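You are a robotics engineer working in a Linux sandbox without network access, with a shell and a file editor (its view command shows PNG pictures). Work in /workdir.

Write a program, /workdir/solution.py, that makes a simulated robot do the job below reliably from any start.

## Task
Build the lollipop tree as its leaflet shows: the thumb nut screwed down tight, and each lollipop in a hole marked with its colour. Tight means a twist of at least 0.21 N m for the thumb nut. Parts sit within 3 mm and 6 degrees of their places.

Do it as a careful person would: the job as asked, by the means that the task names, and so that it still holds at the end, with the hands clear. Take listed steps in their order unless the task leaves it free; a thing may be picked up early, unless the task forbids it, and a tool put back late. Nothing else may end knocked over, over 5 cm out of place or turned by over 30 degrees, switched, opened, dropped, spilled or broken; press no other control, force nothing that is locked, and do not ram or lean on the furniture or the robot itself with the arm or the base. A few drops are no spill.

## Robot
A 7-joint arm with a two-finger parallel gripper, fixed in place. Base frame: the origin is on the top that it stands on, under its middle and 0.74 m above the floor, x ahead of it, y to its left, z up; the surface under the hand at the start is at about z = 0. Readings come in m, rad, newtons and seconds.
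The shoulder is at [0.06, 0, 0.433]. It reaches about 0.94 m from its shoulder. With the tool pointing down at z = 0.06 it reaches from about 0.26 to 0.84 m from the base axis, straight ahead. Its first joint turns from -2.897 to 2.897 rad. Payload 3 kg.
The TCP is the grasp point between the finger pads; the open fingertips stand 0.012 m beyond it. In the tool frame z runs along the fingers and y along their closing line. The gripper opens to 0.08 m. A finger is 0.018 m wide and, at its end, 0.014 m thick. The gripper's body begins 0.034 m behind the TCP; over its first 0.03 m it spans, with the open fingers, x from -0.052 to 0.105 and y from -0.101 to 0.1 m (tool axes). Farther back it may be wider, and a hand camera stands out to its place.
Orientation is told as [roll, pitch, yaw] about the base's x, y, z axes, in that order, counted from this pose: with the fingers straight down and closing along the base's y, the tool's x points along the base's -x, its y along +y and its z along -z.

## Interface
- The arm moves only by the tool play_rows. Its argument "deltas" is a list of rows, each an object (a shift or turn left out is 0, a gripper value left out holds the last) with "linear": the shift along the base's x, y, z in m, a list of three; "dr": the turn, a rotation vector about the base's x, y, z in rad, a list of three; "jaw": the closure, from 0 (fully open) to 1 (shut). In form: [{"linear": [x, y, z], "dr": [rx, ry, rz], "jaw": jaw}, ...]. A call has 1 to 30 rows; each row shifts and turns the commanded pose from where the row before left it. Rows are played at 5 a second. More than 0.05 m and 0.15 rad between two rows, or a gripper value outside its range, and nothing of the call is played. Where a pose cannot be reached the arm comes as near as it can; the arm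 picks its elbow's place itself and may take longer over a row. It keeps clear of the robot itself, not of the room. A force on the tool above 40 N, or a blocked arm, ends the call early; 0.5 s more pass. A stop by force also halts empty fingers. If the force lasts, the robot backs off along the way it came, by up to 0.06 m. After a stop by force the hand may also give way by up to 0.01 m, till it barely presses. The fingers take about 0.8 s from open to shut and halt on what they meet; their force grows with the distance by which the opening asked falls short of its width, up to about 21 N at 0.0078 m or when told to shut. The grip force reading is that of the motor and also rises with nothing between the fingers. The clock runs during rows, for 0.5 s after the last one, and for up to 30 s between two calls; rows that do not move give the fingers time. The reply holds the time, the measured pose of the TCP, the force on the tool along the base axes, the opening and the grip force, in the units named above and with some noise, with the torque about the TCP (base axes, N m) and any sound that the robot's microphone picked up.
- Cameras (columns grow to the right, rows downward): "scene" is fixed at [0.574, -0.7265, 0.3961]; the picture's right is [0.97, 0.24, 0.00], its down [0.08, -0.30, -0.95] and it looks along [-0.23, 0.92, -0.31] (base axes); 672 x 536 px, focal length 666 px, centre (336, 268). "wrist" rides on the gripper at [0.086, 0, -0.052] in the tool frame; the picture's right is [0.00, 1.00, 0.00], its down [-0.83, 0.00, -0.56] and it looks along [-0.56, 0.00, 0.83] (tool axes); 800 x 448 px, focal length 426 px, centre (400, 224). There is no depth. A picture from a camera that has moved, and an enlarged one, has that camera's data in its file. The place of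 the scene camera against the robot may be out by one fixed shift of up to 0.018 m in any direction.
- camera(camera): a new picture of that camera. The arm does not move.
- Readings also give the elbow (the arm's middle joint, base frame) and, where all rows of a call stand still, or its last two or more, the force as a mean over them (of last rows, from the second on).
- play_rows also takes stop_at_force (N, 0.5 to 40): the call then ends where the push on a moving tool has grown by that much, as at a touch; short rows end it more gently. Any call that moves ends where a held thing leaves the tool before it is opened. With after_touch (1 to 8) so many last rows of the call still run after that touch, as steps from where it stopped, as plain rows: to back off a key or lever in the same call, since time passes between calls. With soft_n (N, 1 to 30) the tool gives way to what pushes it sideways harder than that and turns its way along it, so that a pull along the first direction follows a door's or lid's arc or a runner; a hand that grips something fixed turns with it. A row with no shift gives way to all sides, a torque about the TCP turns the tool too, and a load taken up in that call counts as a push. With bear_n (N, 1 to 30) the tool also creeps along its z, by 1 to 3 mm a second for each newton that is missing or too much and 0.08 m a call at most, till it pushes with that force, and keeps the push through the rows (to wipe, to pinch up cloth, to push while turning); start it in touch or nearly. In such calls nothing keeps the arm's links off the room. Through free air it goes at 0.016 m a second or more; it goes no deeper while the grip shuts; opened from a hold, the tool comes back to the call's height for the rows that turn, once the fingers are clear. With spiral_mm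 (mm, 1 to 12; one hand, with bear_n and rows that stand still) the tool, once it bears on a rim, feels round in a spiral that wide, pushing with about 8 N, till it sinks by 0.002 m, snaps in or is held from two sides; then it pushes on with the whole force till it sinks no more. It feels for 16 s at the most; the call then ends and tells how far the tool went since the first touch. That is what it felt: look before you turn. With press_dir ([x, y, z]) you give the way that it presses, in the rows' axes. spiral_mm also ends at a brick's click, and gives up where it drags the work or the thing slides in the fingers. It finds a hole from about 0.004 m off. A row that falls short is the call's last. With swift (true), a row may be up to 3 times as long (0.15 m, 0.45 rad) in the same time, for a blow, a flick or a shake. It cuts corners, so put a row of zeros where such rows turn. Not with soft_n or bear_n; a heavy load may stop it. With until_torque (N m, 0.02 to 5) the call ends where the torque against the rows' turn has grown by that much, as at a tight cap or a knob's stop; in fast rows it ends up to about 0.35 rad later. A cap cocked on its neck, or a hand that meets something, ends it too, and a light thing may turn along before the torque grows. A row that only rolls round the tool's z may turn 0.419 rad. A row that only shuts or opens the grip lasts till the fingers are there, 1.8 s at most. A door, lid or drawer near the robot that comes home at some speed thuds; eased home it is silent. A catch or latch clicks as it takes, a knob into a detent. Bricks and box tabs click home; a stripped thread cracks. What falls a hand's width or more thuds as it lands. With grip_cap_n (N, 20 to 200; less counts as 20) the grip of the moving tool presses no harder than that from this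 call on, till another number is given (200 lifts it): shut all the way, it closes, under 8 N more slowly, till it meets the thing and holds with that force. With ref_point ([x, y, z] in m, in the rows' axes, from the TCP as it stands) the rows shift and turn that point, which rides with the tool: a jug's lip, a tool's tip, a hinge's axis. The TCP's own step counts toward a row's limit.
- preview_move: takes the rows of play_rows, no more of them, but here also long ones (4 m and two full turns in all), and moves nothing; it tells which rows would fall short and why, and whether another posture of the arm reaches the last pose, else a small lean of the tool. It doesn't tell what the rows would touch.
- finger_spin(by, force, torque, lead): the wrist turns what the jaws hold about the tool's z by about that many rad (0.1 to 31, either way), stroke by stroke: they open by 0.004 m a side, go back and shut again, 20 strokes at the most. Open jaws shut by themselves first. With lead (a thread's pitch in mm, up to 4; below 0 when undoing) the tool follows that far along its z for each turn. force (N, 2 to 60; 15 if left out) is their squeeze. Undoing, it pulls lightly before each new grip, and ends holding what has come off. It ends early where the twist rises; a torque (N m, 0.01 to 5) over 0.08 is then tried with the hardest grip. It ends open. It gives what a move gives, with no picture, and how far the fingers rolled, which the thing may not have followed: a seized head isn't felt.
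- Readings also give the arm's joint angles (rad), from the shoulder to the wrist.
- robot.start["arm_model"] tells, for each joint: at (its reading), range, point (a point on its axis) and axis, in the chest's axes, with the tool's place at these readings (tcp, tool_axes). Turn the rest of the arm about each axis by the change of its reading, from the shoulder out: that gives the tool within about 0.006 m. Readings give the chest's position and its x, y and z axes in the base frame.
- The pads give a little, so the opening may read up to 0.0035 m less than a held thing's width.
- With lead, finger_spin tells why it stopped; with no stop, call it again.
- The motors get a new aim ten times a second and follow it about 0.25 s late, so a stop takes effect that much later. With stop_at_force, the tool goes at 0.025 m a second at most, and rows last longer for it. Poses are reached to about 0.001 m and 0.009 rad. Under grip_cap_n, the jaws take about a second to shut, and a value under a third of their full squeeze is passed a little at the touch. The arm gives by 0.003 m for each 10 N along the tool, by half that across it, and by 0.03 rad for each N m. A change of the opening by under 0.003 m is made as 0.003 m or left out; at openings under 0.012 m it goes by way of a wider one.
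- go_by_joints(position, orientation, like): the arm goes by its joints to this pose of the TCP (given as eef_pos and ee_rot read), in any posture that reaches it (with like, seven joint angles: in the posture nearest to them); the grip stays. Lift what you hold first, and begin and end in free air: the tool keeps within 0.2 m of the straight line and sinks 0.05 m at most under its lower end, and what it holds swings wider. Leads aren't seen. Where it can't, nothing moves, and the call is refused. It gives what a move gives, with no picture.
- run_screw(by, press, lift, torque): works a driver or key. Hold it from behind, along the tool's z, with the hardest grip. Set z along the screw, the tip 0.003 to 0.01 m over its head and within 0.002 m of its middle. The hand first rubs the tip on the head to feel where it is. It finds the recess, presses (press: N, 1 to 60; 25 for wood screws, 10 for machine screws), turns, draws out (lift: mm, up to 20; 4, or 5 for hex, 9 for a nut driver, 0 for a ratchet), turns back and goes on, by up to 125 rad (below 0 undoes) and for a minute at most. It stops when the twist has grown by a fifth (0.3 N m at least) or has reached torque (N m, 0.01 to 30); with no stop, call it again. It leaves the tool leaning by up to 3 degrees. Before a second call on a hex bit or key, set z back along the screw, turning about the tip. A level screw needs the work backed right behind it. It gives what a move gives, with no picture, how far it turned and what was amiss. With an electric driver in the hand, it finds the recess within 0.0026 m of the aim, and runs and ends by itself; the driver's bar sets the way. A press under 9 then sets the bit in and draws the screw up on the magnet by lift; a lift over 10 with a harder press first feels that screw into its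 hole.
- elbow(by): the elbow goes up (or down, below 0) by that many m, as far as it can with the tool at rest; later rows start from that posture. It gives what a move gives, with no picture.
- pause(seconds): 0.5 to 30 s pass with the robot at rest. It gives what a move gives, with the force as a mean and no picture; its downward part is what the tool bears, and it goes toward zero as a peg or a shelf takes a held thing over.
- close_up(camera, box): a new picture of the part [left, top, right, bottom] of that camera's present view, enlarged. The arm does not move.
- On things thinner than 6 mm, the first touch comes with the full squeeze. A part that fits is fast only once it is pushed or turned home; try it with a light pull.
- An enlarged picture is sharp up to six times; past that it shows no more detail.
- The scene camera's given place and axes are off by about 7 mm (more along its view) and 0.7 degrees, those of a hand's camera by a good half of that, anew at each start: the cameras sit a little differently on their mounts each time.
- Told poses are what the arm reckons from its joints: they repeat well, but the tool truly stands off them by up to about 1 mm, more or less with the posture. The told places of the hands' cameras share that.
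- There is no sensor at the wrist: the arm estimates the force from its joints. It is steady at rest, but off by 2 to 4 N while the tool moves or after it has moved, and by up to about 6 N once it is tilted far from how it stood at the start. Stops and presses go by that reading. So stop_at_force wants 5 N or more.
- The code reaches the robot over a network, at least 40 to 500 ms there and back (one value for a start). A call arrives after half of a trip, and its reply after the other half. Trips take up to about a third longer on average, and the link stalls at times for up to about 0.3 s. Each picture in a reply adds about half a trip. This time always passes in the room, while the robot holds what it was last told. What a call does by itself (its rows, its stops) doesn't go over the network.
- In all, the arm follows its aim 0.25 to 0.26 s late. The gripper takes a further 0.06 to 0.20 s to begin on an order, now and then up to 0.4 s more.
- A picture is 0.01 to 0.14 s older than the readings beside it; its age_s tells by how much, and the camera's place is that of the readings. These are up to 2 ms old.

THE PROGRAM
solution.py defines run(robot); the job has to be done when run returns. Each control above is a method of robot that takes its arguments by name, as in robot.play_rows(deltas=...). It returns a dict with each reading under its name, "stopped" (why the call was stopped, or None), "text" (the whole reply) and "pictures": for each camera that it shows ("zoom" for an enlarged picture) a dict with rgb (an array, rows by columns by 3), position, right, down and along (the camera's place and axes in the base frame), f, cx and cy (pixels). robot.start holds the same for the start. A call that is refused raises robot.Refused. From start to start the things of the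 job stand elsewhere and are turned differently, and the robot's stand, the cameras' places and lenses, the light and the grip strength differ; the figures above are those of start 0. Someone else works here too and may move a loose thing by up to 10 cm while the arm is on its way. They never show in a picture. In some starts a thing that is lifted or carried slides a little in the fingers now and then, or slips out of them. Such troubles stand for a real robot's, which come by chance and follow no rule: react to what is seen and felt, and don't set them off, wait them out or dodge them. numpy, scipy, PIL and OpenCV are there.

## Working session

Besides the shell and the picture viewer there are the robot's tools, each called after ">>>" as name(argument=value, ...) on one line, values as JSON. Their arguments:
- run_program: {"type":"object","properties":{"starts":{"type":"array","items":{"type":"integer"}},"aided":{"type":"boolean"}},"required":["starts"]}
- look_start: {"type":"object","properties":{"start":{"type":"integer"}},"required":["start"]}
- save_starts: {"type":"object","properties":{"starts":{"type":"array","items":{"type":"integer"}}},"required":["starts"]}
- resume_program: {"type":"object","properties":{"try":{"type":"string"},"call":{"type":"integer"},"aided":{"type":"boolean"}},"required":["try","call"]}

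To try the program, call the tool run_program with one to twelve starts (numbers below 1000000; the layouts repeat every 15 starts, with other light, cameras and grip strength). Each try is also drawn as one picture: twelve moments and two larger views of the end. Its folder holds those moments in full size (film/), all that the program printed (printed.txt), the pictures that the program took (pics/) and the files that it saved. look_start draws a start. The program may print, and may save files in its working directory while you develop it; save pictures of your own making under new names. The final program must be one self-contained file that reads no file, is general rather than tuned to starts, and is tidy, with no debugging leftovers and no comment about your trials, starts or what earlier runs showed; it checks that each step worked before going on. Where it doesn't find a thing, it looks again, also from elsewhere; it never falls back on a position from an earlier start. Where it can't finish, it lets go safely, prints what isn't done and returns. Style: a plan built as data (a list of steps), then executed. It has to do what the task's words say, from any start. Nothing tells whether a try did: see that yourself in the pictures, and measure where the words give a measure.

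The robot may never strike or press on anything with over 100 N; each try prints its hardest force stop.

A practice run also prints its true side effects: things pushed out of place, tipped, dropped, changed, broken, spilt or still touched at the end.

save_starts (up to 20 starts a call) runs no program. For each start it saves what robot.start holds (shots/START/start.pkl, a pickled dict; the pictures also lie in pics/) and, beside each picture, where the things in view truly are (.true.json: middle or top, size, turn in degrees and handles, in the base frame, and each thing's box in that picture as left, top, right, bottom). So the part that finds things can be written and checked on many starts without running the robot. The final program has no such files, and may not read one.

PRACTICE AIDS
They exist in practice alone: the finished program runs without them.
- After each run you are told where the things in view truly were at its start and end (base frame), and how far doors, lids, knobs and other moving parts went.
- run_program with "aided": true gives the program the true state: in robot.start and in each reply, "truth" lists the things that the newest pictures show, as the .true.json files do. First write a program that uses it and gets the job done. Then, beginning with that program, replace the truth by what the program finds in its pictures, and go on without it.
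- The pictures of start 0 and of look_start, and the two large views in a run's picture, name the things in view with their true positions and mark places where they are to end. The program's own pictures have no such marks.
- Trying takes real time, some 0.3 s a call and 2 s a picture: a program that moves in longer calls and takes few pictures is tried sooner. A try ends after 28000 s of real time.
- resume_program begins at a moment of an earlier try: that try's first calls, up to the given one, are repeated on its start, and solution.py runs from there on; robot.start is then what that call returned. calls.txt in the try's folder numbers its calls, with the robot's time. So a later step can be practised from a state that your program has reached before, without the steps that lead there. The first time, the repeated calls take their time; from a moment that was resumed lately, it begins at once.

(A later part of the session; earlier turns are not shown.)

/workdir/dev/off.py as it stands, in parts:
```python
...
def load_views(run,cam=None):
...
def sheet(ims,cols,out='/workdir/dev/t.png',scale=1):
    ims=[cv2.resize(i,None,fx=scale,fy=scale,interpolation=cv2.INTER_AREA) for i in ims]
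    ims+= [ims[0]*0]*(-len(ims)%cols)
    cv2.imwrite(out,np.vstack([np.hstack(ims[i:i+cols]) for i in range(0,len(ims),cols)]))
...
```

```bash
cd /workdir; cat src/e_things.py src/f_find.py
```

```text
# ---------------------------------------------------------------- the things

def circle(radius, z=0.0, count=32):
    return radius * heading(np.linspace(0, 2 * np.pi, count, endpoint=False)) + z * UP


@dataclass(eq=False)
class Thing:
    """A rigid thing: its pose, the convex patches of colour that it shows, and the room that it takes."""
    name: str
    place: np.ndarray
    axes: np.ndarray

    @property
    def yaw(self):
        return bearing(self.axes[:, 0])

    def world(self, points):
        return self.place + points @ self.axes.T

    def moved(self, place, axes):
        """The thing after a change of frame."""
        return replace(self, place=place + axes @ self.place, axes=axes @ self.axes)

    def seen_from(self, place, axes):
        return self.moved(-place @ axes, axes.T)

    def drum(self, radius, bottom, top):
        return self.place[0], self.place[1], radius, self.place[2] + bottom, self.place[2] + top

    def outlines(self, view):
        return [(colour, *outline(view, points)) for colour, points in self.patches(view)
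                if view.depth(points).min() > 0.02]


class Foot(Thing):
    def patches(self, view):
        return [("orange", self.world(np.vstack([circle(FOOT_RADIUS, z, 40) for z in (0.001, FOOT_THICKNESS - 0.004)])))]

    def shape(self):
        return Shape(drums=[self.drum(FOOT_RADIUS, 0, FOOT_THICKNESS), self.drum(COLLAR_RADIUS, 0, COLLAR_TOP),
                            self.drum(0.01, 0, STUD_TOP)],
                     balls=np.vstack([ball_ring(self.place + (FOOT_THICKNESS - 0.003) * UP, FOOT_RADIUS - 0.003, 0.003, 0.012),
                                      balls_at(self.place + np.arange(0.04, STUD_TOP, 0.014)[:, None] * UP, 0.01)]))


class Post(Thing):
    def patches(self, view):
        return [("not any orange", self.world(circle(POST_SIDE / np.sqrt(2), POST_SHOULDER, 4) @ rz(np.pi / 4)))]


class Tier(Thing):
    @property
    def kind(self):
        return TIERS[self.name]

    def holes(self):
        return [(colour, self.world(self.kind.ring * heading(angle) + DISC_THICKNESS * UP))
                for colour, angle in self.kind.marks]

    def patches(self, view):
        return [(colour, hole + circle(MARK_RADIUS, count=24) @ self.axes.T) for colour, hole in self.holes()]

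    def disc_balls(self):
        size = DISC_THICKNESS / 4
        return np.vstack([ball_ring(z * UP, self.kind.radius - size, size * 1.3, 0.012) for z in (size, 3 * size)])

    def shape(self):
        kind, rim = self.kind, self.disc_balls()
        return Shape(drums=[self.drum(kind.radius, 0, DISC_THICKNESS), self.drum(kind.hub, 0, kind.height)],
                     balls=np.vstack([balls_at(self.world(rim[:, :3]), rim[:, 3]),
                                      ball_ring(self.place + (kind.height - 0.003) * UP, kind.hub - 0.003, 0.004, 0.01)]))


class Nut(Thing):
    def patches(self, view):
        rings = ((0.011, 0), (NUT_RADIUS - 0.0005, 0.008), (NUT_RADIUS - 0.0005, 0.02), (0.011, NUT_HEIGHT))
        return [("amber", self.world(np.vstack([circle(*ring, 20) for ring in rings])))]

    def shape(self):
        return Shape(drums=[self.drum(NUT_RADIUS, 0, NUT_HEIGHT)],
                     balls=ball_ring(self.place + (NUT_HEIGHT - 0.006) * UP, NUT_RADIUS - 0.007, 0.007, 0.01))


class Block(Thing):
    @property
    def box(self):
        half = np.array([BLOCK_LENGTH, BLOCK_WIDTHS[self.name], BLOCK_HEIGHT]) / 2
        return self.place + half[2] * UP, half, self.axes

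    def patches(self, view):
        return [("wood", box_edges(self.box, 1.0))]

    def shape(self):
        edged = Shape.edged(self.box)
        return Shape(edged.boxes, balls=edged.balls[edged.balls[:, 2] > 0.01])


class Lollipop(Thing):
    """Named by its colour; its place is the head's middle and its z runs down the stick."""

    @property
    def stick(self):
        return self.axes[:, 2]

    @property
    def tip(self):
        return self.place + STICK_REACH * self.stick

    def pointing(self, stick):
        return replace(self, axes=swing(self.stick, stick) @ self.axes)

    def patches(self, view):
        sight = self.place - view.eye
        shrink = 1 - (HEAD_RADIUS / norm(sight)) ** 2
        rim = circle(HEAD_RADIUS * np.sqrt(max(shrink, 0))) @ (swing(view.axes[:, 2], unit(sight)) @ view.axes).T
        return [(self.name, view.eye + shrink * sight + rim)]

    def shape(self):
        along = np.concatenate([[0, 0.021], np.linspace(0.031, STICK_REACH - STICK_RADIUS, 7)])
        return Shape(balls=balls_at(self.place + along[:, None] * self.stick, [BELT_RADIUS, 0.007] + [STICK_RADIUS] * 7))


class WholeLollipop(Lollipop):
    """A lollipop from near by, where the sides and the end of its stick can be measured too."""

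    def outlines(self, view):
        sight = unit(self.tip - view.eye)
        side = unit(np.cross(self.stick, sight))
        front = np.cross(self.stick, side) * np.sign(self.stick @ sight)
        middles = self.place + np.linspace(0.035, STICK_REACH - 0.004, 10)[:, None] * self.stick
        end = self.tip + STICK_RADIUS * (0.9 * front + np.linspace(-0.45, 0.45, 6)[:, None] * side)
        points = np.vstack([middles + STICK_RADIUS * side, middles - STICK_RADIUS * side, end])
        run = unit(view.project(self.tip) - view.project(middles[0]))
        across = np.array([run[1], -run[0]])
        across *= np.sign(across @ (view.project(self.tip + 0.001 * side) - view.project(self.tip)))
        return super().outlines(view) + [("tone", points, np.repeat([across, -across, run], [10, 10, 6], 0))]


# ---------------------------------------------------------------- fitting things to their outlines

FLAT, FLAT_TURNING, FREE, UPRIGHT, ANYHOW = (0, 1), (0, 1, 5), (0, 1, 2), (0, 1, 2, 5), (0, 1, 2, 3, 4, 5)
WIDE, NEAR, FINE = (0.01, 0.006, 0.003, 0.0015), (0.004, 0.0025, 0.0015, 0.001), (0.0015, 0.001, 0.0007)


def outline(view, points):
    """Points round the outline of a convex patch, and the outward direction of each in the picture."""
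    pixels, count = view.project(points), max(len(points), 40 * (len(points) < 16))
    corners = cv2.convexHull(np.float32(pixels), returnPoints=False).ravel()
    corners = np.append(corners, corners[0])
    sides = np.diff(pixels[corners], axis=0)
    walked = np.concatenate([[0], np.cumsum(norm(sides) + 1e-9)])
    where = np.interp((np.arange(count) + 0.5) / count * walked[-1], walked, np.arange(len(walked)))
    k, share = where.astype(int), (where % 1)[:, None]
    return (points[corners[k]] * (1 - share) + points[corners[k + 1]] * share,
            unit(sides[k] @ [[0, -1], [1, 0]] + 1e-12))


def edge_offsets(view, thing, reach):
    """Where the thing's outline should be, the pixels it moves per metre, and how far off it is (nan: not there)."""
    found = [np.zeros((0, 7))]
    for colour, points, normals in thing.outlines(view):
        pixels, depths = view.project(points), np.maximum(view.depth(points), 0.02)
        width = max(1.5, reach * view.focal / depths.mean())
        step = max(0.5, width / 16)
        offsets = step * np.arange(-int(width / step) - 4, int(width / step) + 5)
        line = pixels[:, None] + offsets[:, None] * normals[:, None]
        summed = np.cumsum(view.at(colour, line), 1)
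        inner, outer = (summed[:, 4:-4] - summed[:, :-8]) / 4, (summed[:, 8:] - summed[:, 4:-4]) / 4
        contrast = norm(inner - outer) if colour == "tone" else inner - outer
        rows, best = np.arange(len(line)), (contrast * (1 - 0.3 * np.abs(offsets[4:-4]) / width)).argmax(1)
        edge = offsets[4:-4][best] + step * (0.5 if colour == "tone" else 4 * (inner + outer)[rows, best] - 3.5)
        edge[contrast[rows, best] < (0.07 if colour == "tone" else 0.6)] = np.nan
        local = np.column_stack([normals * view.focal, -((pixels - view.centre) * normals).sum(1)])
        near = pixels[:, None] + np.array([-2, 0, 2])[:, None] * normals[:, None]
        visible = (view.at("open", near).min(1) > 0.99) & (view.at("open", line[rows, best + 8]) > 0.99)
        found.append(np.column_stack([points, local @ view.axes.T / depths[:, None], edge])[visible])
    found = np.vstack(found)
    return found[:, :3], found[:, 3:6], found[:, 6]


def edge_equations(view, thing, reach):
    """For each edge found: how a shift, a turn and a swelling of the thing move it, its offset and its scale."""
    points, slopes, offsets = edge_offsets(view, thing, reach)
    points, slopes, offsets = (a[np.isfinite(offsets)] for a in (points, slopes, offsets))
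    return (np.column_stack([slopes, np.cross(points - thing.place, slopes), norm(slopes)]), offsets,
            np.maximum(1.2, 0.5 * reach * norm(slopes)), points)


def robust_solve(matrix, offsets, scales, priors, start):
    """Least squares that ignores offsets far beyond their scale; the priors say how large the unknowns may be."""
    offsets, solution = offsets + matrix @ start, start
    for widen in (4, 3, 2, 1.5, 1, 1):
        weights = np.maximum(0, 1 - ((offsets - matrix @ solution) / (widen * scales)) ** 2) ** 2
        weighted = matrix.T * weights / (0.4 * scales) ** 2
        solution = np.linalg.solve(weighted @ matrix + np.diag(np.asarray(priors) ** -2.0), weighted @ offsets)
    return solution


def nudged(thing, freedoms, amounts):
    change = np.zeros(6)
    change[list(freedoms)] = amounts
    return replace(thing, place=thing.place + change[:3], axes=turned(change[3:]) @ thing.axes)


def fit(thing, views, freedoms, reaches=NEAR, doubt=(0.01, 0.2)):
    """The thing moved, in the given freedoms and by about doubt (metres, radians), onto its outline in the views."""
    priors = np.append(np.repeat(doubt, 3)[list(freedoms)], 0.00025)
    change, fitted = np.zeros(len(priors)), thing
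    for reach in reaches:
        matrix, offsets, scales, _ = map(np.concatenate, zip(*(edge_equations(v, fitted, reach) for v in views)))
        change = robust_solve(matrix[:, [*freedoms, 6]], offsets, scales, priors, np.append(change[:-1], 0))
        fitted = nudged(thing, freedoms, change[:-1])
    return fitted


def support(thing, view, room=None, reach=0.0015):
    """How many points of the thing's outline a view confirms, and how many it ought to show."""
    points, _, offsets = edge_offsets(view, thing, reach)
    if room is not None and len(points):
        offsets = offsets[~room.hides(view.eye, points)]
    return np.array([np.isfinite(offsets).sum(), len(offsets)])


def confirmed(thing, views, room=None, share=0.5, least=12):
    """Whether the views that ought to show the thing do so."""
    counts = sum(support(thing, view, room) for view in views)
    return counts[0] >= max(least, share * counts[1])


def calibrate(camera, things, views, reaches):
    """Finds the camera's errors of mounting and the table's level from things that stood still in the views."""
    for reach in reaches:
        starts = np.cumsum([7 + 3 * len(views)] + [len(freedoms) + 1 for _, freedoms in things])
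        equations = []
        for (j, view), (k, (thing, freedoms)) in itertools.product(enumerate(views), enumerate(things)):
            matrix, offsets, scales, points = edge_equations(view, thing, reach)
            block, slopes = np.zeros((len(offsets), starts[-1])), matrix[:, :3]
            block[:, :3] = -slopes @ view.told[1]
            block[:, 3:6] = -np.cross(points - view.eye, slopes) @ view.told[1]
            block[:, 6] = -slopes[:, 2]
            block[:, 7 + 3 * j:10 + 3 * j] = -slopes
            block[:, starts[k]:starts[k + 1]] = matrix[:, [*freedoms, 6]]
            equations.append((block, offsets, scales))
        priors = [0.005] * 3 + [0.01] * 3 + [0.0007] + [0.00025] * 3 * len(views)
        priors += [prior for _, freedoms in things for prior in [0.1] * len(freedoms) + [0.0003]]
        change = robust_solve(*map(np.concatenate, zip(*equations)), priors, np.zeros(starts[-1]))
        camera.shift, camera.turn = camera.shift + change[:3], turned(change[3:6]) @ camera.turn
        camera.level += change[6]
        things = [(nudged(thing, freedoms, change[starts[k]:starts[k + 1] - 1]), freedoms)
                  for k, (thing, freedoms) in enumerate(things)]


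# ---------------------------------------------------------------- finding things

CELL = 0.003
STATIONS = np.concatenate([[0.017, 0.022], np.linspace(0.031, STICK_REACH - 0.0015, 12),
                           STICK_REACH + np.array([0.003, 0.006])])


class TopView:
    """The bench as seen from above, put together from several views."""

    def __init__(self, views, leaflet, fixtures):
        self.views, (self.origin, self.yaw), self.maps = views, leaflet, {}
        across, ahead = np.meshgrid(np.arange(-BENCH_SIDE, BENCH_SIDE, CELL), np.arange(-0.68, SHEET_DEPTH, CELL))
        self.cells = self.origin + np.stack([across, ahead, 0 * ahead], -1) @ rz(self.yaw).T
        coarse, self.weights = self.cells[::8, ::8] + 0.02 * UP, []
        for view in views:
            clear = np.float32(~fixtures.hides(view.eye, coarse)) * (0.4 / norm(coarse - view.eye)) ** 3
            self.weights.append(cv2.resize(clear, self.cells.shape[1::-1]) * view.shows(self.cells))

    def map(self, colour, z):
        """From 1 where all views show the colour at that height to -1 where none does; 0 where unseen."""
        if (colour, z) not in self.maps:
            votes = sum(weight * (2 * view.at(colour, view.project(self.cells + z * UP)) - 1)
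                        for view, weight in zip(self.views, self.weights))
            self.maps[colour, z] = np.float32(votes / (sum(self.weights) + 0.03))
        return self.maps[colour, z]

    def match(self, patterns, z, size, angles):
        """The best place and axes for patterns (colour, signed distance from its patches), and its score."""
        span_ = CELL * np.arange(-int(size / CELL), int(size / CELL) + 1)
        points, best = np.stack(np.meshgrid(span_, span_, [0]), -1)[:, :, 0], (-1,)
        for angle in angles:
            total = 0
            for colour, distance in patterns:
                gaps = distance(points @ rz(angle))
                inside, border = gaps < -0.001, (gaps > 0.002) & (gaps < 0.008)
                kernel = np.float32(inside / inside.sum() - border / border.sum())
                total = total + cv2.filter2D(self.map(colour, z), -1, kernel, borderType=cv2.BORDER_CONSTANT)
            cell = np.unravel_index(total.argmax(), total.shape)
            if total[cell] / 2 / len(patterns) > best[0]:
                best = total[cell] / 2 / len(patterns), self.cells[cell], rz(self.yaw + angle)
        return best


def find_foot(top):
    score, place, axes = top.match([("orange", lambda p: norm(p) - FOOT_RADIUS)], 0.012, FOOT_RADIUS + 0.01, [0.0])
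    return fit(Foot("foot", place, axes), top.views, FLAT, WIDE) if score > 0.4 else None


def find_tier(top, name):
    kind = TIERS[name]

    def marks(colour):
        middles = kind.ring * heading(np.array([angle for c, angle in kind.marks if c == colour]))
        return colour, lambda p: np.abs(norm(p[..., None, :] - middles).min(-1) - 0.007) - 0.004

    score, place, axes = top.match([marks(c) for c in sorted(dict(kind.marks))], DISC_THICKNESS, kind.ring + 0.02,
                                   np.arange(0, np.pi / 2, 0.004 / kind.ring))
    return fit(Tier(name, place, axes), top.views, FLAT_TURNING) if score > 0.3 else None


def find_block(top, name):
    half = np.array([BLOCK_LENGTH / 2, BLOCK_WIDTHS[name] / 2, 1])
    score, place, axes = top.match([("wood", lambda p: (np.abs(p) - half).max(-1))], BLOCK_HEIGHT, 0.135,
                                   rad(np.arange(0, 180, 3)))
    return fit(Block(name, place, axes), top.views, FLAT_TURNING, WIDE) if score > 0.5 else None


def round_blobs(view, colour):
    """Middles and radii, in pixels, of the round parts of a colour's patches."""
    mask = np.uint8(view.layer(colour))
    outlines = [c for c in cv2.findContours(mask, cv2.RETR_EXTERNAL, cv2.CHAIN_APPROX_SIMPLE)[0] if len(c) > 6]
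    depth = cv2.distanceTransform(cv2.drawContours(mask, outlines, -1, 1, -1), cv2.DIST_L2, 5)
    blobs = []
    while depth.max() > 4 and len(blobs) < 30:
        _, radius, _, middle = cv2.minMaxLoc(depth)
        blobs.append((np.array(middle) + 0.5, radius))
        cv2.circle(depth, middle, int(1.5 * radius), 0, -1)
    return blobs


def ball_votes(views, colour, places, radius):
    """For each view and place, how well a ball shows there (1 at best), or nan where it is out of the picture."""
    ring, votes = circle(1.0, count=12)[:, :2], []
    for view in views:
        pixels = view.project(places)[:, None]
        size = (radius * view.focal / np.maximum(view.depth(places), 0.02))[:, None, None]
        inside, outside = (view.at(colour, pixels + share * size * ring).mean(1) for share in (0.75, 1.4))
        votes.append(np.where(view.shows(places), inside - outside, np.nan))
    return np.array(votes)


def find_balls(views, colour, radius, room, heights):
    """Middles of balls of a colour, the surest first."""
    found = []
    for view in views:
        for pixel, size in round_blobs(view, colour):
            places = view.on_level(pixel, heights)
            ratio = size * view.depth(places) / (radius * view.focal)
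            places = places[(ratio > 0.72) & (ratio < 1.25) & (room.solid_distance(places) > radius - 0.006)]
            if len(places):
                votes = ball_votes(views, colour, places, radius)
                total = np.nansum(np.maximum(votes - 0.3, -0.15), 0) - 2 * places[:, 2]
                found.append((total.max(), places[total.argmax()]))
    kept = []
    for total, place in sorted(found, key=lambda f: -f[0]):
        if total > 0.25 and all(norm(place - other) > 1.5 * radius for other in kept):
            kept.append(place)
    return kept


def middle_hue(place, views, radius):
    hues = [view.at("hsv", view.project(place + circle(radius, count=12)))
            for view in views if view.shows(place)] + [np.zeros((0, 3))]
    hues = np.vstack(hues)
    hues = hues[(hues[:, 1] > 0.5) & (np.abs(hues[:, 0] - 45) < 15), 0]
    return np.median(hues) if len(hues) else 0.0


def find_nut(views, room):
    for place in find_balls(views, "amber", NUT_RADIUS, room, np.array([0.015, 0.015 + BLOCK_HEIGHT])):
        nut = fit(Nut("nut", place - 0.015 * UP, np.eye(3)), views, FLAT)
        if confirmed(nut, views, room) and middle_hue(place, views, 0.006) < 43:
            return nut
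    return None


def stick_votes(view, lollipop, sticks, hidden):
    """For each direction, how well the view shows a wrapper's twist and then a white stick that way."""
    points = lollipop.place + STATIONS[:, None] * sticks[:, None]
    pixels = view.project(points)
    scale = view.focal / np.maximum(view.depth(points), 0.02)
    side = (unit(pixels[:, -1] - pixels[:, 0] + 1e-9) @ [[0, 1], [-1, 0]])[:, None] * scale[..., None]
    left, a, b, right = (view.at("tone", pixels + across * side) for across in (-0.0036, -0.0007, 0.0007, 0.0036))
    middle = (a + b) / 2
    lighter = middle.min(-1) - np.maximum(left.min(-1), right.min(-1))
    unlike = np.minimum(norm(middle - left), norm(middle - right)) - 0.5 * norm(left - right) - np.ptp(middle, axis=-1)
    ridge = np.tanh(np.maximum(lighter, 0.35 * unlike) / 0.15).clip(0)
    twist = view.at(lollipop.name, pixels[:, :2]) - 0.5
    past_head = norm(pixels - view.project(lollipop.place)) > (HEAD_RADIUS + 0.002) * scale
    votes = np.hstack([3 * twist, ridge[:, 2:-2] - 0.15, -ridge[:, -2:]])
    return (votes * (past_head & ~hidden & (view.at("open", pixels) > 0.99))).sum(1) / 15


def directions(count):
    k = np.arange(count) + 0.5
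    z = 1 - 2 * k / count
    return np.sqrt(1 - z * z)[:, None] * heading(k * np.pi * (3 - np.sqrt(5))) + z[:, None] * UP


def best_direction(score, sticks):
    for keep, spread in ((10, 0.025), (4, 0.01), (2, 0.004)):
        sticks = sticks[np.argsort(-score(sticks))[:keep]]
        sticks = unit(np.vstack([sticks] + [sticks + size * spread * offset
                                            for size in (0.5, 1.2) for offset in directions(14)]))
    return sticks[score(sticks).argmax()]


def find_stick(lollipop, views, room):
    """The lollipop with its stick turned as the views show it and as it can rest."""
    views = sorted((v for v in views if v.shows(lollipop.place)), key=lambda v: norm(v.eye - lollipop.place))[:6]
    room = room.around(lollipop.place, 0.1)
    aloft = min(lollipop.place[2], room.solid_distance(lollipop.place)) > HEAD_RADIUS + 0.02

    def score(sticks):
        tips = lollipop.place + STICK_REACH * sticks
        inside = room.solid_distance(lollipop.place + STATIONS[:, None] * sticks[:, None]) < -0.002
        resting = 3 * (sticks[:, 2] < -0.99) if aloft else np.exp(-((tips[:, 2] - STICK_RADIUS) / 0.002) ** 2)
        return (sum(stick_votes(view, lollipop, sticks, inside) for view in views) + 0.1 * resting
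                - 2 * (tips[:, 2] < -0.001) - 0.5 * inside[:, :7].any(1))

    drop = np.clip((lollipop.place[2] - STICK_RADIUS) / STICK_REACH, -1, 1)
    return lollipop.pointing(best_direction(score, np.vstack([directions(2500), circle(np.sqrt(1 - drop ** 2), -drop, 240)])))


def find_heads(views, room):
    found = []
    for colour in ("red", "yellow", "green"):
        for place in find_balls(views, colour, HEAD_RADIUS, room, np.arange(HEAD_HEIGHT, 0.2, 0.004)):
            head = fit(Lollipop(colour, place, np.eye(3)), views, FREE)
            if head.place[2] < HEAD_HEIGHT + 0.004:
                head = fit(replace(head, place=at_height(head.place, HEAD_HEIGHT)), views, FLAT)
            if (all(norm(head.place - other.place) > 0.02 for other in found) and confirmed(head, views, room)
                    and room.solid_distance(head.place) > HEAD_RADIUS / 2
                    and (colour != "yellow" or middle_hue(head.place, views, 0.005) > 43)):
                found.append(head)
    return found


def find_held_lollipop(view, held):
    """The lollipop between the fingers, measured afresh; both poses are in the tool's frame."""
    expected = held.moved(*view.hand)
    head = fit(expected, [view], FREE, (0.006, 0.003, 0.0015, 0.001), (0.004, 0))
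    if not confirmed(head, [view], share=0.4, least=6):
        raise Trouble("the lollipop is not between the fingers")
    if norm(head.place - expected.place) < 0.0025:
        head = fit(expected, [view], FREE, NEAR, (0.0006, 0))

    def score(sticks):
        return (stick_votes(view, head, sticks, np.zeros((len(sticks), len(STATIONS)), bool))
                - 0.15 * np.minimum(norm(sticks - expected.stick), 0.4))

    pitch, sideways = grid(rad(np.arange(-40, 41, 1.0)), rad(np.arange(-8, 9, 1.0)))
    rough = head.pointing(best_direction(score, (view.hand[1] @ ry(pitch) @ rz(sideways)) @ held.stick))
    whole = fit(WholeLollipop(rough.name, rough.place, rough.axes), [view], ANYHOW, (0.0025, 0.0015, 0.001, 0.0006),
                (0.0004, 0.03))
    return Lollipop(whole.name, whole.place, whole.axes).seen_from(*view.hand)
```

```bash
cd /workdir; cat src/g_bench.py; echo ------; cat /tmp/e1.py; echo -----; cat dev/off.py dev/dbg.py dev/fake.py dev/build.sh dev/pr.sh; echo ----; cat /tmp/e3.py
```

```text
# ---------------------------------------------------------------- looking

def camera_axes(azimuth, tilt, roll):
    """Axes of a camera that looks down, leaning by tilt so that it looks toward azimuth."""
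    return rz(azimuth) @ ry(-tilt) @ rz(roll - azimuth) @ DOWN


class Bench:
    """What is known of the things on the table, and the means to look again."""

    def __init__(self, robot):
        self.arm = Arm(robot)
        self.camera = Camera(robot.start["pictures"]["wrist"], (self.arm.place, self.arm.axes))
        self.leaflet, self.fixtures = None, Shape()

    def picture(self):
        picture = self.arm.call("camera", camera="wrist")["pictures"]["wrist"]
        return View(self.camera, picture, (self.arm.place, self.arm.axes), self.arm.gap)

    def zoom(self, view, points):
        """An enlarged picture of the part of the present view that holds the points."""
        pixels = view.project(points)
        half = np.maximum((np.ptp(pixels, axis=0) / view.size).max() / 2, 1 / 12).clip(0, 0.5) * view.size
        middle = np.clip((pixels.min(0) + pixels.max(0)) / 2, half, view.size - half)
        box = [int(v) for v in np.concatenate([middle - half, middle + half])]
        picture = self.arm.call("close_up", camera="wrist", box=box)["pictures"]["zoom"]
        return View(self.camera, picture, view.hand, view.gap)

    def look_around(self):
        """Turns the hand on the spot, high over the table, until the leaflet is found."""
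        arm, views = self.arm, []
        out = bearing(arm.place - SHOULDER)
        for reach, height in ((0.4, 0.46), (0.36, 0.56)):
            arm.move(at_height(SHOULDER + reach * heading(out), height), step=0.045)
            for wrist in (1.9, 0.63, -0.63, -1.9, -3.14):
                arm.go(np.append(arm.q[:6], wrist))
                views.append(self.picture())
            self.camera.balance_on([view.rgb for view in views])
            try:
                self.leaflet = find_leaflet(views)
            except Trouble:
                continue
            self.fixtures = leaflet_shape(*self.leaflet)
            return views
        raise Trouble("the leaflet was not found")

    def look_at(self, room, target, distance, azimuth, tilt, roll, cost):
        """Takes a picture of the target from the handiest of the given sides."""
        axes = camera_axes(azimuth, tilt, roll)
        eyes = target - np.reshape(distance, (-1, 1)) * axes[..., 2]
        places, tools = self.camera.hand_poses(eyes, axes)
        free = hand_clearance(room + STAND, places, tools, self.arm.gap) > 0.025
        cost = np.where(free, cost, np.inf)
        order = np.argsort(cost)[:min(150, free.sum())]
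        q, effort = best_postures(room, places[order], tools[order], self.arm.q)
        for k in np.argsort(effort + cost[order])[:min(4, np.isfinite(effort).sum())]:
            route = find_route(room, self.arm.q, q[k], self.arm.gap)
            if route:
                for posture in route:
                    self.arm.go(posture)
                return self.picture()
        raise Trouble("no free place to look from")

    def overview(self):
        """Pictures straight down that cover the table in front of the leaflet."""
        place, yaw = self.leaflet
        room, views = self.fixtures + Shape([span((-2, 2), (-2, 2), (0, 0.19))]), []
        azimuth, tilt, roll = grid(rad(np.arange(0, 360, 45)), rad([0, 10, 20, 30]), yaw + rad(np.arange(0, 360, 30)))
        azimuth, tilt, roll = (a[(tilt > 0) | (azimuth == 0)] for a in (azimuth, tilt, roll))
        for across, ahead in ((-0.3, -0.36), (-0.3, -0.06), (0.03, -0.1), (0.36, -0.06), (0.36, -0.36), (0.03, -0.36)):
            target = place + rz(yaw) @ (across, ahead, 0)
            eyes = target - 0.44 * camera_axes(azimuth, tilt, roll)[..., 2]
            cost = 2 * tilt + 0.6 * np.abs(np.cos(roll - yaw)) + STAND.hides(eyes, target)
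            try:
                views.append(self.look_at(room, target, 0.44, azimuth, tilt, roll, cost))
            except Trouble as trouble:
                print("skipped", across, ahead, trouble)
        return views

    def inspect(self, points, room, count=2, distances=(0.2, 0.25, 0.32)):
        """Close pictures of some points, each from another side."""
        target, views, sights = points.mean(0), [], []
        distance, azimuth, tilt, roll = grid(distances, rad(np.arange(0, 360, 30)), rad([6, 20, 32, 45]),
                                             rad(np.arange(0, 360, 45)))
        sight = camera_axes(azimuth, tilt, roll)[..., 2]
        eyes = (target - distance[:, None] * sight)[::8, None]
        hidden = np.repeat((room + STAND).around(target, 0.3).hides(eyes, points).mean(1), 8)
        cost = 4 * (distance - distances[0]) + 0.6 * tilt + 3 * hidden + 0.2 * np.abs(wrap(roll - bearing(target - SHOULDER)))
        for _ in range(count):
            alike = sum(4 * np.maximum(0, 1 - norm(sight - other) / 0.55) for other in sights)
            views.append(self.look_at(room, target, distance, azimuth, tilt, roll, cost + alike))
            sights.append(views[-1].axes[:, 2])
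        return views
------
import sys; sys.path.insert(0,'/tmp')
from d1 import *
def process(s,run='01[12]',show=True):
    cam,A=load_views(f'{run}_start{s}');T=truths(A[:12]);V=A[1:12];L=leaflet(s,A);fx=leaflet_shape(*L)+STAND
    t0=time.time();cam.seat_on(V)
    top=TopView(V,L,fx)
    calibrate(cam,[(find_foot(top),FLAT)]+[(find_block(top,n),FLAT_TURNING) for n in BLOCK_WIDTHS],V,(0.02,0.012,0.006,0.003))
    L=find_leaflet(V,L);fx=leaflet_shape(*L)+STAND
    top=TopView(V,L,fx)
    foot=find_foot(top);tiers=[find_tier(top,n) for n in TIERS];blocks=[find_block(top,n) for n in BLOCK_WIDTHS]
    room=sum((x.shape() for x in [foot]+tiers+blocks),fx)
    P=find_heads(V,room)
    calibrate(cam,[(t,FLAT_TURNING) for t in tiers]+[(p,FREE if p.place[2]>.02 else FLAT) for p in P],V,(0.003,0.002,0.0015))
    tiers=[fit(t,V,FLAT_TURNING) for t in tiers];foot=fit(foot,V,FLAT);blocks=[fit(t,V,FLAT_TURNING) for t in blocks]
    P=[find_stick(p,V,room) for p in find_heads(V,room)]
    nut=find_nut(V,room)
    def err(x,name):
        t=[t for t in T if name in t['name']];return '%s'%((x.place[:2]-t[0]['centre'][:2])*1e3) if x and t else 'none'
    e=[min(norm(p.place+.0335*p.stick-t['centre']) for t in T if t['name']==p.name+' lollipop')*1e3 for p in P]
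    if show: print(s,'%.0fs'%(time.time()-t0),'foot',err(foot,'foot'),'tiers',err(tiers[0],'large'),err(tiers[1],'small'),'nut',err(nut,'nut'),'blk',err(blocks[0],'wide'),err(blocks[1],'long'),len(P),'cal',cam.shift*1e3,'lev %.1f'%(cam.level*1e3),'err',np.array(e))
    return cam,T,L,foot,tiers,blocks,nut,P
if __name__=='__main__':
  for s in map(int,sys.argv[1:]): pickle.dump(process(s),open(f'/workdir/dev/world{s}.pkl','wb'))
-----
import sys; sys.path.insert(0,'/workdir/dev')
from main import *
import pickle,glob,time
np.set_printoptions(precision=4,suppress=True,linewidth=200)
def load_views(run,cam=None):
    L=pickle.load(open(glob.glob(f'/workdir/runs/{run}')[0]+'/log.pkl','rb'));V=[];P=[]
    for i,e in enumerate(L):
        n,k,r=e[:3]
        if not isinstance(r,dict):continue
        if 'eef_pos' in r: st=r
        elif len(e)>3: st=e[3]
        for c,p in (r.get('pictures') or {}).items():
            if c=='wrist' or (c=='zoom' and k.get('camera')=='wrist'):
                hand=np.array(st['eef_pos']),Rotation.from_euler('xyz',st['ee_rot']).as_matrix()@DOWN
                cam=cam or Camera(p,*hand)
                v=View(cam,p,hand,st['finger_gap']);v.kind=c;v.truth=r.get('truth');v.n=i;v.q=np.array(st['joint angles']);V.append(v);P.append(p)
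    cam.balance_on(V[1:6])
    return cam,V
def draw(v,pts,col=(255,0,255),im=None,r=1):
    im=v.rgb[:,:,::-1].copy() if im is None else im
    for p in v.project(np.reshape(pts,(-1,3))):
        if abs(p).max()<5000: cv2.circle(im,(int(p[0]*16-8),int(p[1]*16-8)),r*16,col,-1,cv2.LINE_AA,4)
    return im
def sheet(ims,cols,out='/workdir/dev/t.png',scale=1):
    ims=[cv2.resize(i,None,fx=scale,fy=scale,interpolation=cv2.INTER_AREA) for i in ims]
    ims+= [ims[0]*0]*(-len(ims)%cols)
    cv2.imwrite(out,np.vstack([np.hstack(ims[i:i+cols]) for i in range(0,len(ims),cols)]))
def survey(s): return load_views(f'01[12]_start{s}')
def truths(V):
    T={}
    for v in V:
        for t in v.truth or []: T[(t['name'],tuple(t['centre']))]=t
    return list(T.values())
import time,pickle,numpy as np
class Spy:
    """logs every call"""
    def __init__(s,robot,verbose=True):
        s.robot=robot;s.start=robot.start;s.Refused=robot.Refused;s.log=[('start',{},robot.start)];s.truth=robot.start.get('truth');s.verbose=verbose;s.n=0
    def __getattr__(s,n):
        def f(**k):
            s.n+=1
            try: r=getattr(s.robot,n)(**k)
            except s.Refused as e:
                print('   #',s.n,n,'REFUSED',e);s.log.append((n,k,str(e)));raise
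            s.log.append((n,k,r))
            if r.get('truth'): s.truth=r['truth']
            if s.verbose and 'eef_pos' in r:
                o={a:b for a,b in k.items() if a not in('deltas','like','position','orientation')}
                if 'deltas' in k:o['rows']=len(k['deltas'])
                print('   #',s.n,n,o,' | '.join(l for l in r['text'].split('\n') if not l.startswith(('chest','elbow','joints allow'))))
            return r
        return f
    def save(s): pickle.dump(s.log,open('log.pkl','wb'))
    def thing(s,name): return [t for t in s.truth if t['name']==name]
"""kinematic stand-in for the robot, for testing motion planning offline"""
import sys; sys.path.insert(0,'/workdir/dev')
from main import *
import pickle
class Fake:
    class Refused(Exception): pass
    def __init__(s,n):
        s.start=pickle.load(open(f'/workdir/shots/{n}/start.pkl','rb'));s.q=np.array(s.start['joint angles']);s.gap=.08;s.trace=[s.q];s.n=0
    def reply(s):
        s.n+=1;p,R=tool_pose(s.q);s.trace.append(s.q)
        return {'eef_pos':p,'ee_rot':Rotation.from_matrix(R@DOWN).as_euler('xyz'),'joint angles':s.q,'finger_gap':s.gap,'ft_force':[0,0,0],'stopped':None,'text':''}
    def go_by_joints(s,position,orientation,like): s.q=np.array(like);return s.reply()
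    def play_rows(s,deltas,**k):
        p,R=tool_pose(s.q)
        for r in deltas:
            p=p+r.get('linear',0);R=turned(r.get('dr',(0,0,0)))@R;s.q=settle(s.q,p,R)
            if 'jaw' in r:s.gap=.08*(1-r['jaw'])
        return s.reply()
    def camera(s,camera): return {'pictures':s.start['pictures']}
#!/bin/bash
cat /workdir/src/[a-z]_*.py > /workdir/dev/main.py
#!/bin/bash
sed -e 's/| joint angles: [^|]*//' -e 's/| grip_force/|gf/' -e 's/| stops so far.*//' -e "s/'size': \[[^]]*\], //" -e 's/| ee_rot: [^|]*//' -e 's/; the commanded pose now.*//' -e 's/ft_force/F/' -e 's/mean force: [^|]*|//' /workdir/runs/$1*/printed.txt | cut -c1-${2:-260}
----
import sys; sys.path.insert(0,'/tmp')
from d8 import *
cam,T,L,foot,tiers,blocks,nut,P=pickle.load(open('/workdir/dev/world8.pkl','rb'));bal=cam.balance
_,V=load_views('009_start8',cam);cam.balance=bal;W={v.n:v for v in V};ims=[]
for g,ns in ((8,(10,15,18)),(31,(33,41,44)),(58,(60,65,68))):
    p=min(P,key=lambda p:norm(p.place-W[g].hand[0]));held=p.seen_from(*W[g].hand)
    print(p.name,'expected',held.place*1e3,held.tip*1e3)
    for n in ns:
        v=W[n];t=time.time();h=find_held_lollipop(v,held);w=h.moved(*v.hand);wl=WholeLollipop(w.name,w.place,w.axes)
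        loose=fit(held.moved(*v.hand),[v],FREE,(0.006, 0.003, 0.0015, 0.001), (0.004, 0)).seen_from(*v.hand)
        print('  ',n,h.place*1e3,h.tip*1e3,'loose',loose.place*1e3,support(wl,v,None,.0006),'%.2f'%(time.time()-t))
        im=np.uint8(np.clip(v.rgb[:,:,::-1]*1.4,0,255))
        for c,pts,_ in wl.outlines(v): draw(v,pts,im=im)
        ims.append(im[:,250:550])
sheet(ims,5)
_,V=load_views('006_start8',cam);cam.balance=bal;W={v.n:v for v in V};ims=[]
for t,g,ns in ((tiers[0],8,(4,10,13,18)),(tiers[1],30,(26,32,35,40)),(nut,50,(47,50,54,57))):
    held=t.seen_from(*W[g].hand)
    for n in ns:
        v=W[n];e=held.moved(*v.hand) if n>=g else t
        f=fit(e,[v],ANYHOW if t is not nut and n>=g else FREE,NEAR,(.004,.1));print(t.name,n,(f.place-e.place)*1e3,np.degrees(turn_between(e.axes,f.axes)),support(f,v,None,.001))
        im=v.rgb[:,:,::-1].copy()
        for c,pts,_ in f.outlines(v): draw(v,pts,im=im,r=2)
        ims.append(im)
sheet(ims,4,'/workdir/dev/t2.png',.48)
```

View /workdir/start0/pics/000_scene.png

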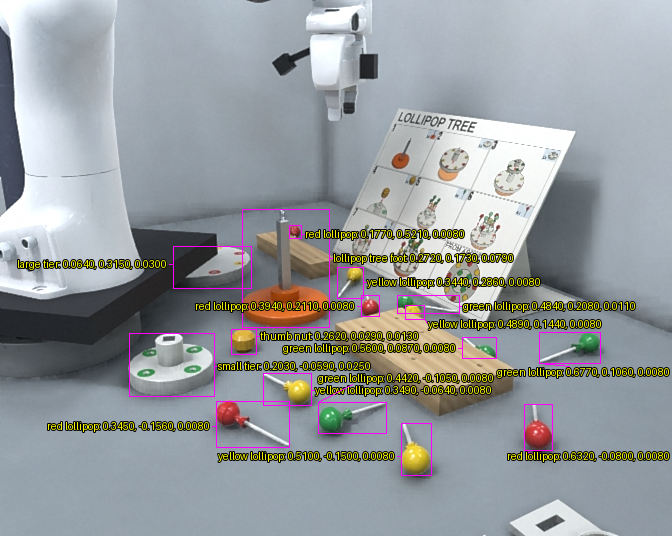

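View /workdir/dev/t.png

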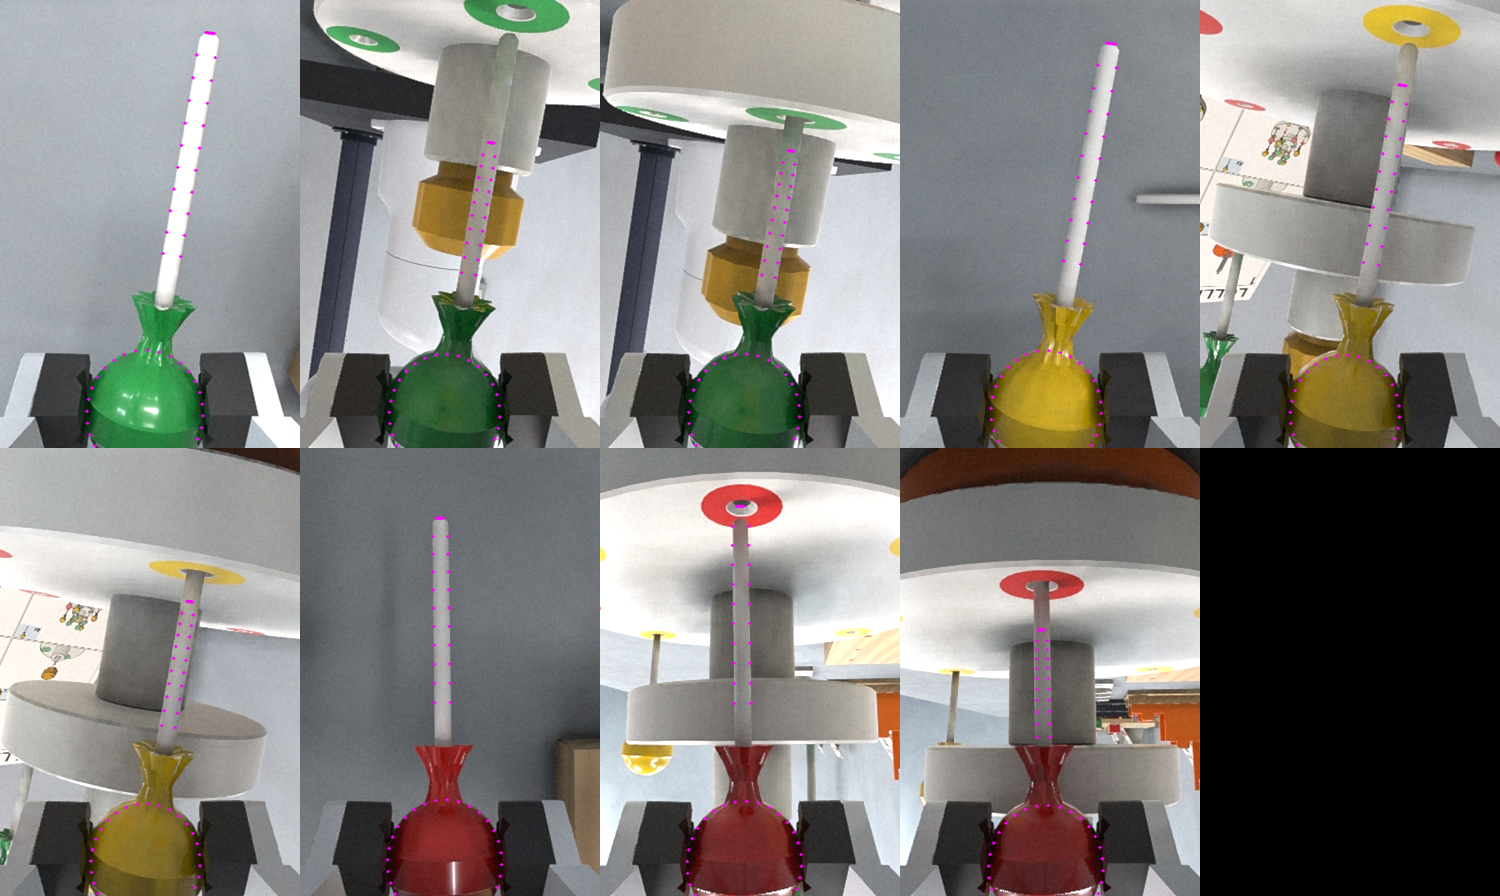

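View /workdir/dev/t2.png

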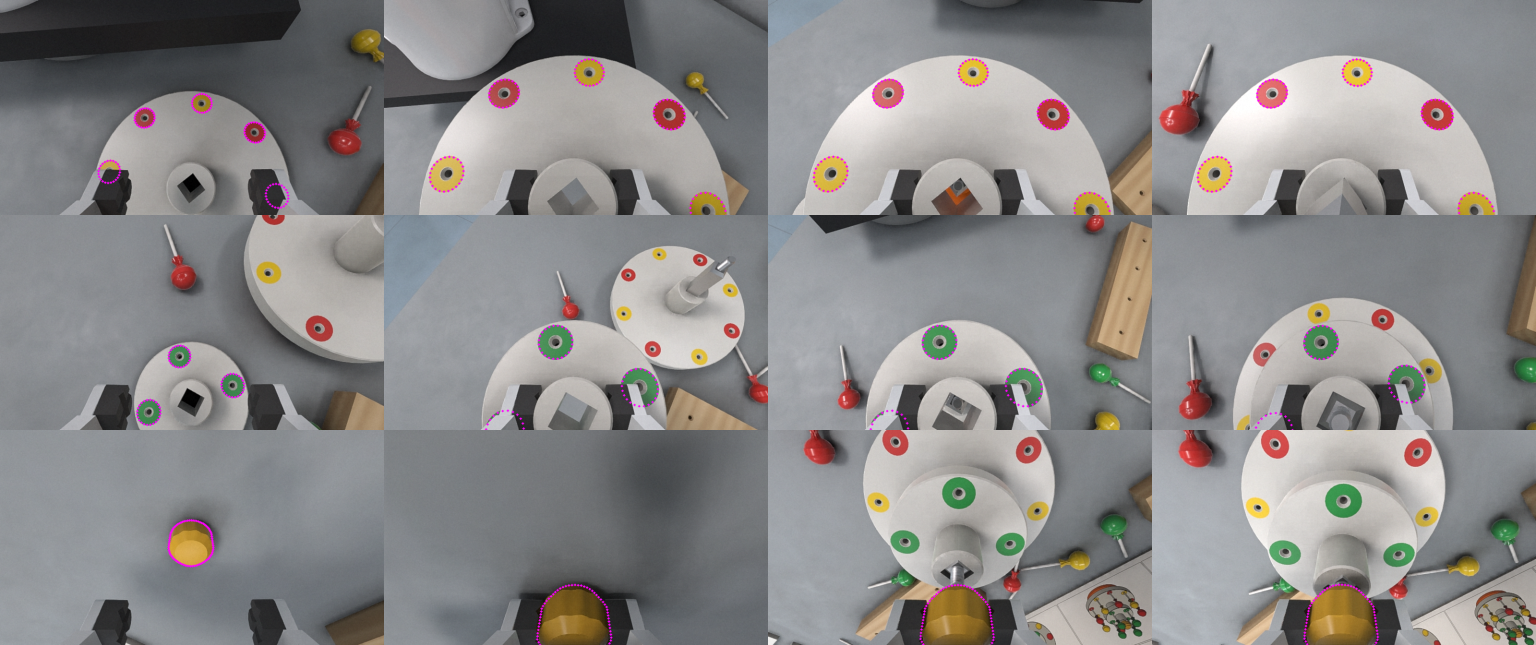

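```bash
cd /workdir; cat /tmp/d8.py | head -20; cat /tmp/d1.py | head -20; cat > /tmp/f1.py <<'E'
import sys; sys.path.insert(0,'/tmp')
from d1 import *
ims=[]
for s in (0,9,14):
    cam,V=load_views(f'013_start{s}')
    for v in V[12:14]: print(s,v.kind,v.rgb.shape,v.eye,v.focal);ims.append(cv2.resize(v.rgb[:,:,::-1],(800,448)))
sheet(ims,2,'/workdir/dev/t3.png',.8)
E
python /tmp/f1.py
```

```text
import sys; sys.path.insert(0,'/tmp')
from d1 import *
def load2(s,run='013'):
    cam,T,L,foot,tiers,blocks,nut,P=pickle.load(open(f'/workdir/runs/{run}_start{s}/res2.pkl','rb'))
    _,V=load_views(f'{run}_start{s}',cam);return cam,V[1:],truths(V),L,foot,tiers,blocks,nut,P
def crop(v,p,im=None,w=100):
    c=v.project(p);im=v.rgb[:,:,::-1] if im is None else im
    return cv2.resize(cv2.getRectSubPix(np.ascontiguousarray(im),(2*w,2*w),tuple(map(float,c))),(260,260))
if __name__=='__main__':
  ims=[]
  for s,tgt in ((14,(.278,-.288)),(9,(.492,-.451)),(0,(.484,.208))):
    cam,V,T,L,foot,tiers,blocks,nut,P=load2(s);room=sum((x.shape() for x in [foot]+tiers+blocks),leaflet_shape(*L))
    p=min((p for p in P if p.name==('red' if s==14 else 'green')),key=lambda p:norm(p.place[:2]-tgt))
    W=[v for v in V if v.shows(p.place) and v.kind=='wrist'];q,c=find_stick(p,W,room);print(p.place*1e3,q.stick*100,c,len(W),[round(float(stick_votes(v,p,-UP[None])[0]),2) for v in W])
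    W=(W[:2]+W[-4:]+W)[:6]
    ims+=[crop(v,p.place,draw(v,q.tip),int(.085*426/v.depth(p.place))) for v in W]
  sheet(ims,6)
import sys; sys.path.insert(0,'/workdir/dev')
from off import *
import os
np.set_printoptions(precision=1,suppress=True,linewidth=220)
def leaflet(s,V):
    f=f'/tmp/leaf{s}.pkl'
    if not os.path.exists(f): pickle.dump(find_leaflet(V[1:6]),open(f,'wb'))
    return pickle.load(open(f,'rb'))
if __name__=='__main__':
  for s in map(int,sys.argv[1:]):
    cam,V=survey(s);T=truths(V);L=leaflet(s,V);fx=leaflet_shape(*L)+STAND;V=V[1:]
    t0=time.time();top=TopView(V,L,fx);t1=time.time()
    foot=find_foot(top);sc=[find_foot.score];tiers=[];blocks=[]
    for n in TIERS: tiers.append(find_tier(top,n));sc.append(find_tier.score)
    for n in BLOCK_WIDTHS: blocks.append(find_block(top,n));sc.append(find_block.score)
    t2=time.time()
    things=[x for x in [foot]+tiers+blocks if x]
    room=sum((x.shape() for x in things),fx)
    nut=find_nut(V,room);P=find_lollipops(V,room);t3=time.time()
    def err(x,name):
0 wrist (448, 800, 3) [0.3 0.2 0.3] 426.5
0 zoom (448, 800, 3) [0.3 0.2 0.3] 2145.8
9 wrist (448, 800, 3) [ 0.3 -0.2  0.3] 426.5
9 zoom (448, 800, 3) [ 0.3 -0.2  0.3] 2106.1
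14 wrist (448, 800, 3) [0.4 0.1 0.3] 426.5
14 zoom (448, 800, 3) [0.4 0.1 0.3] 2146.8
```

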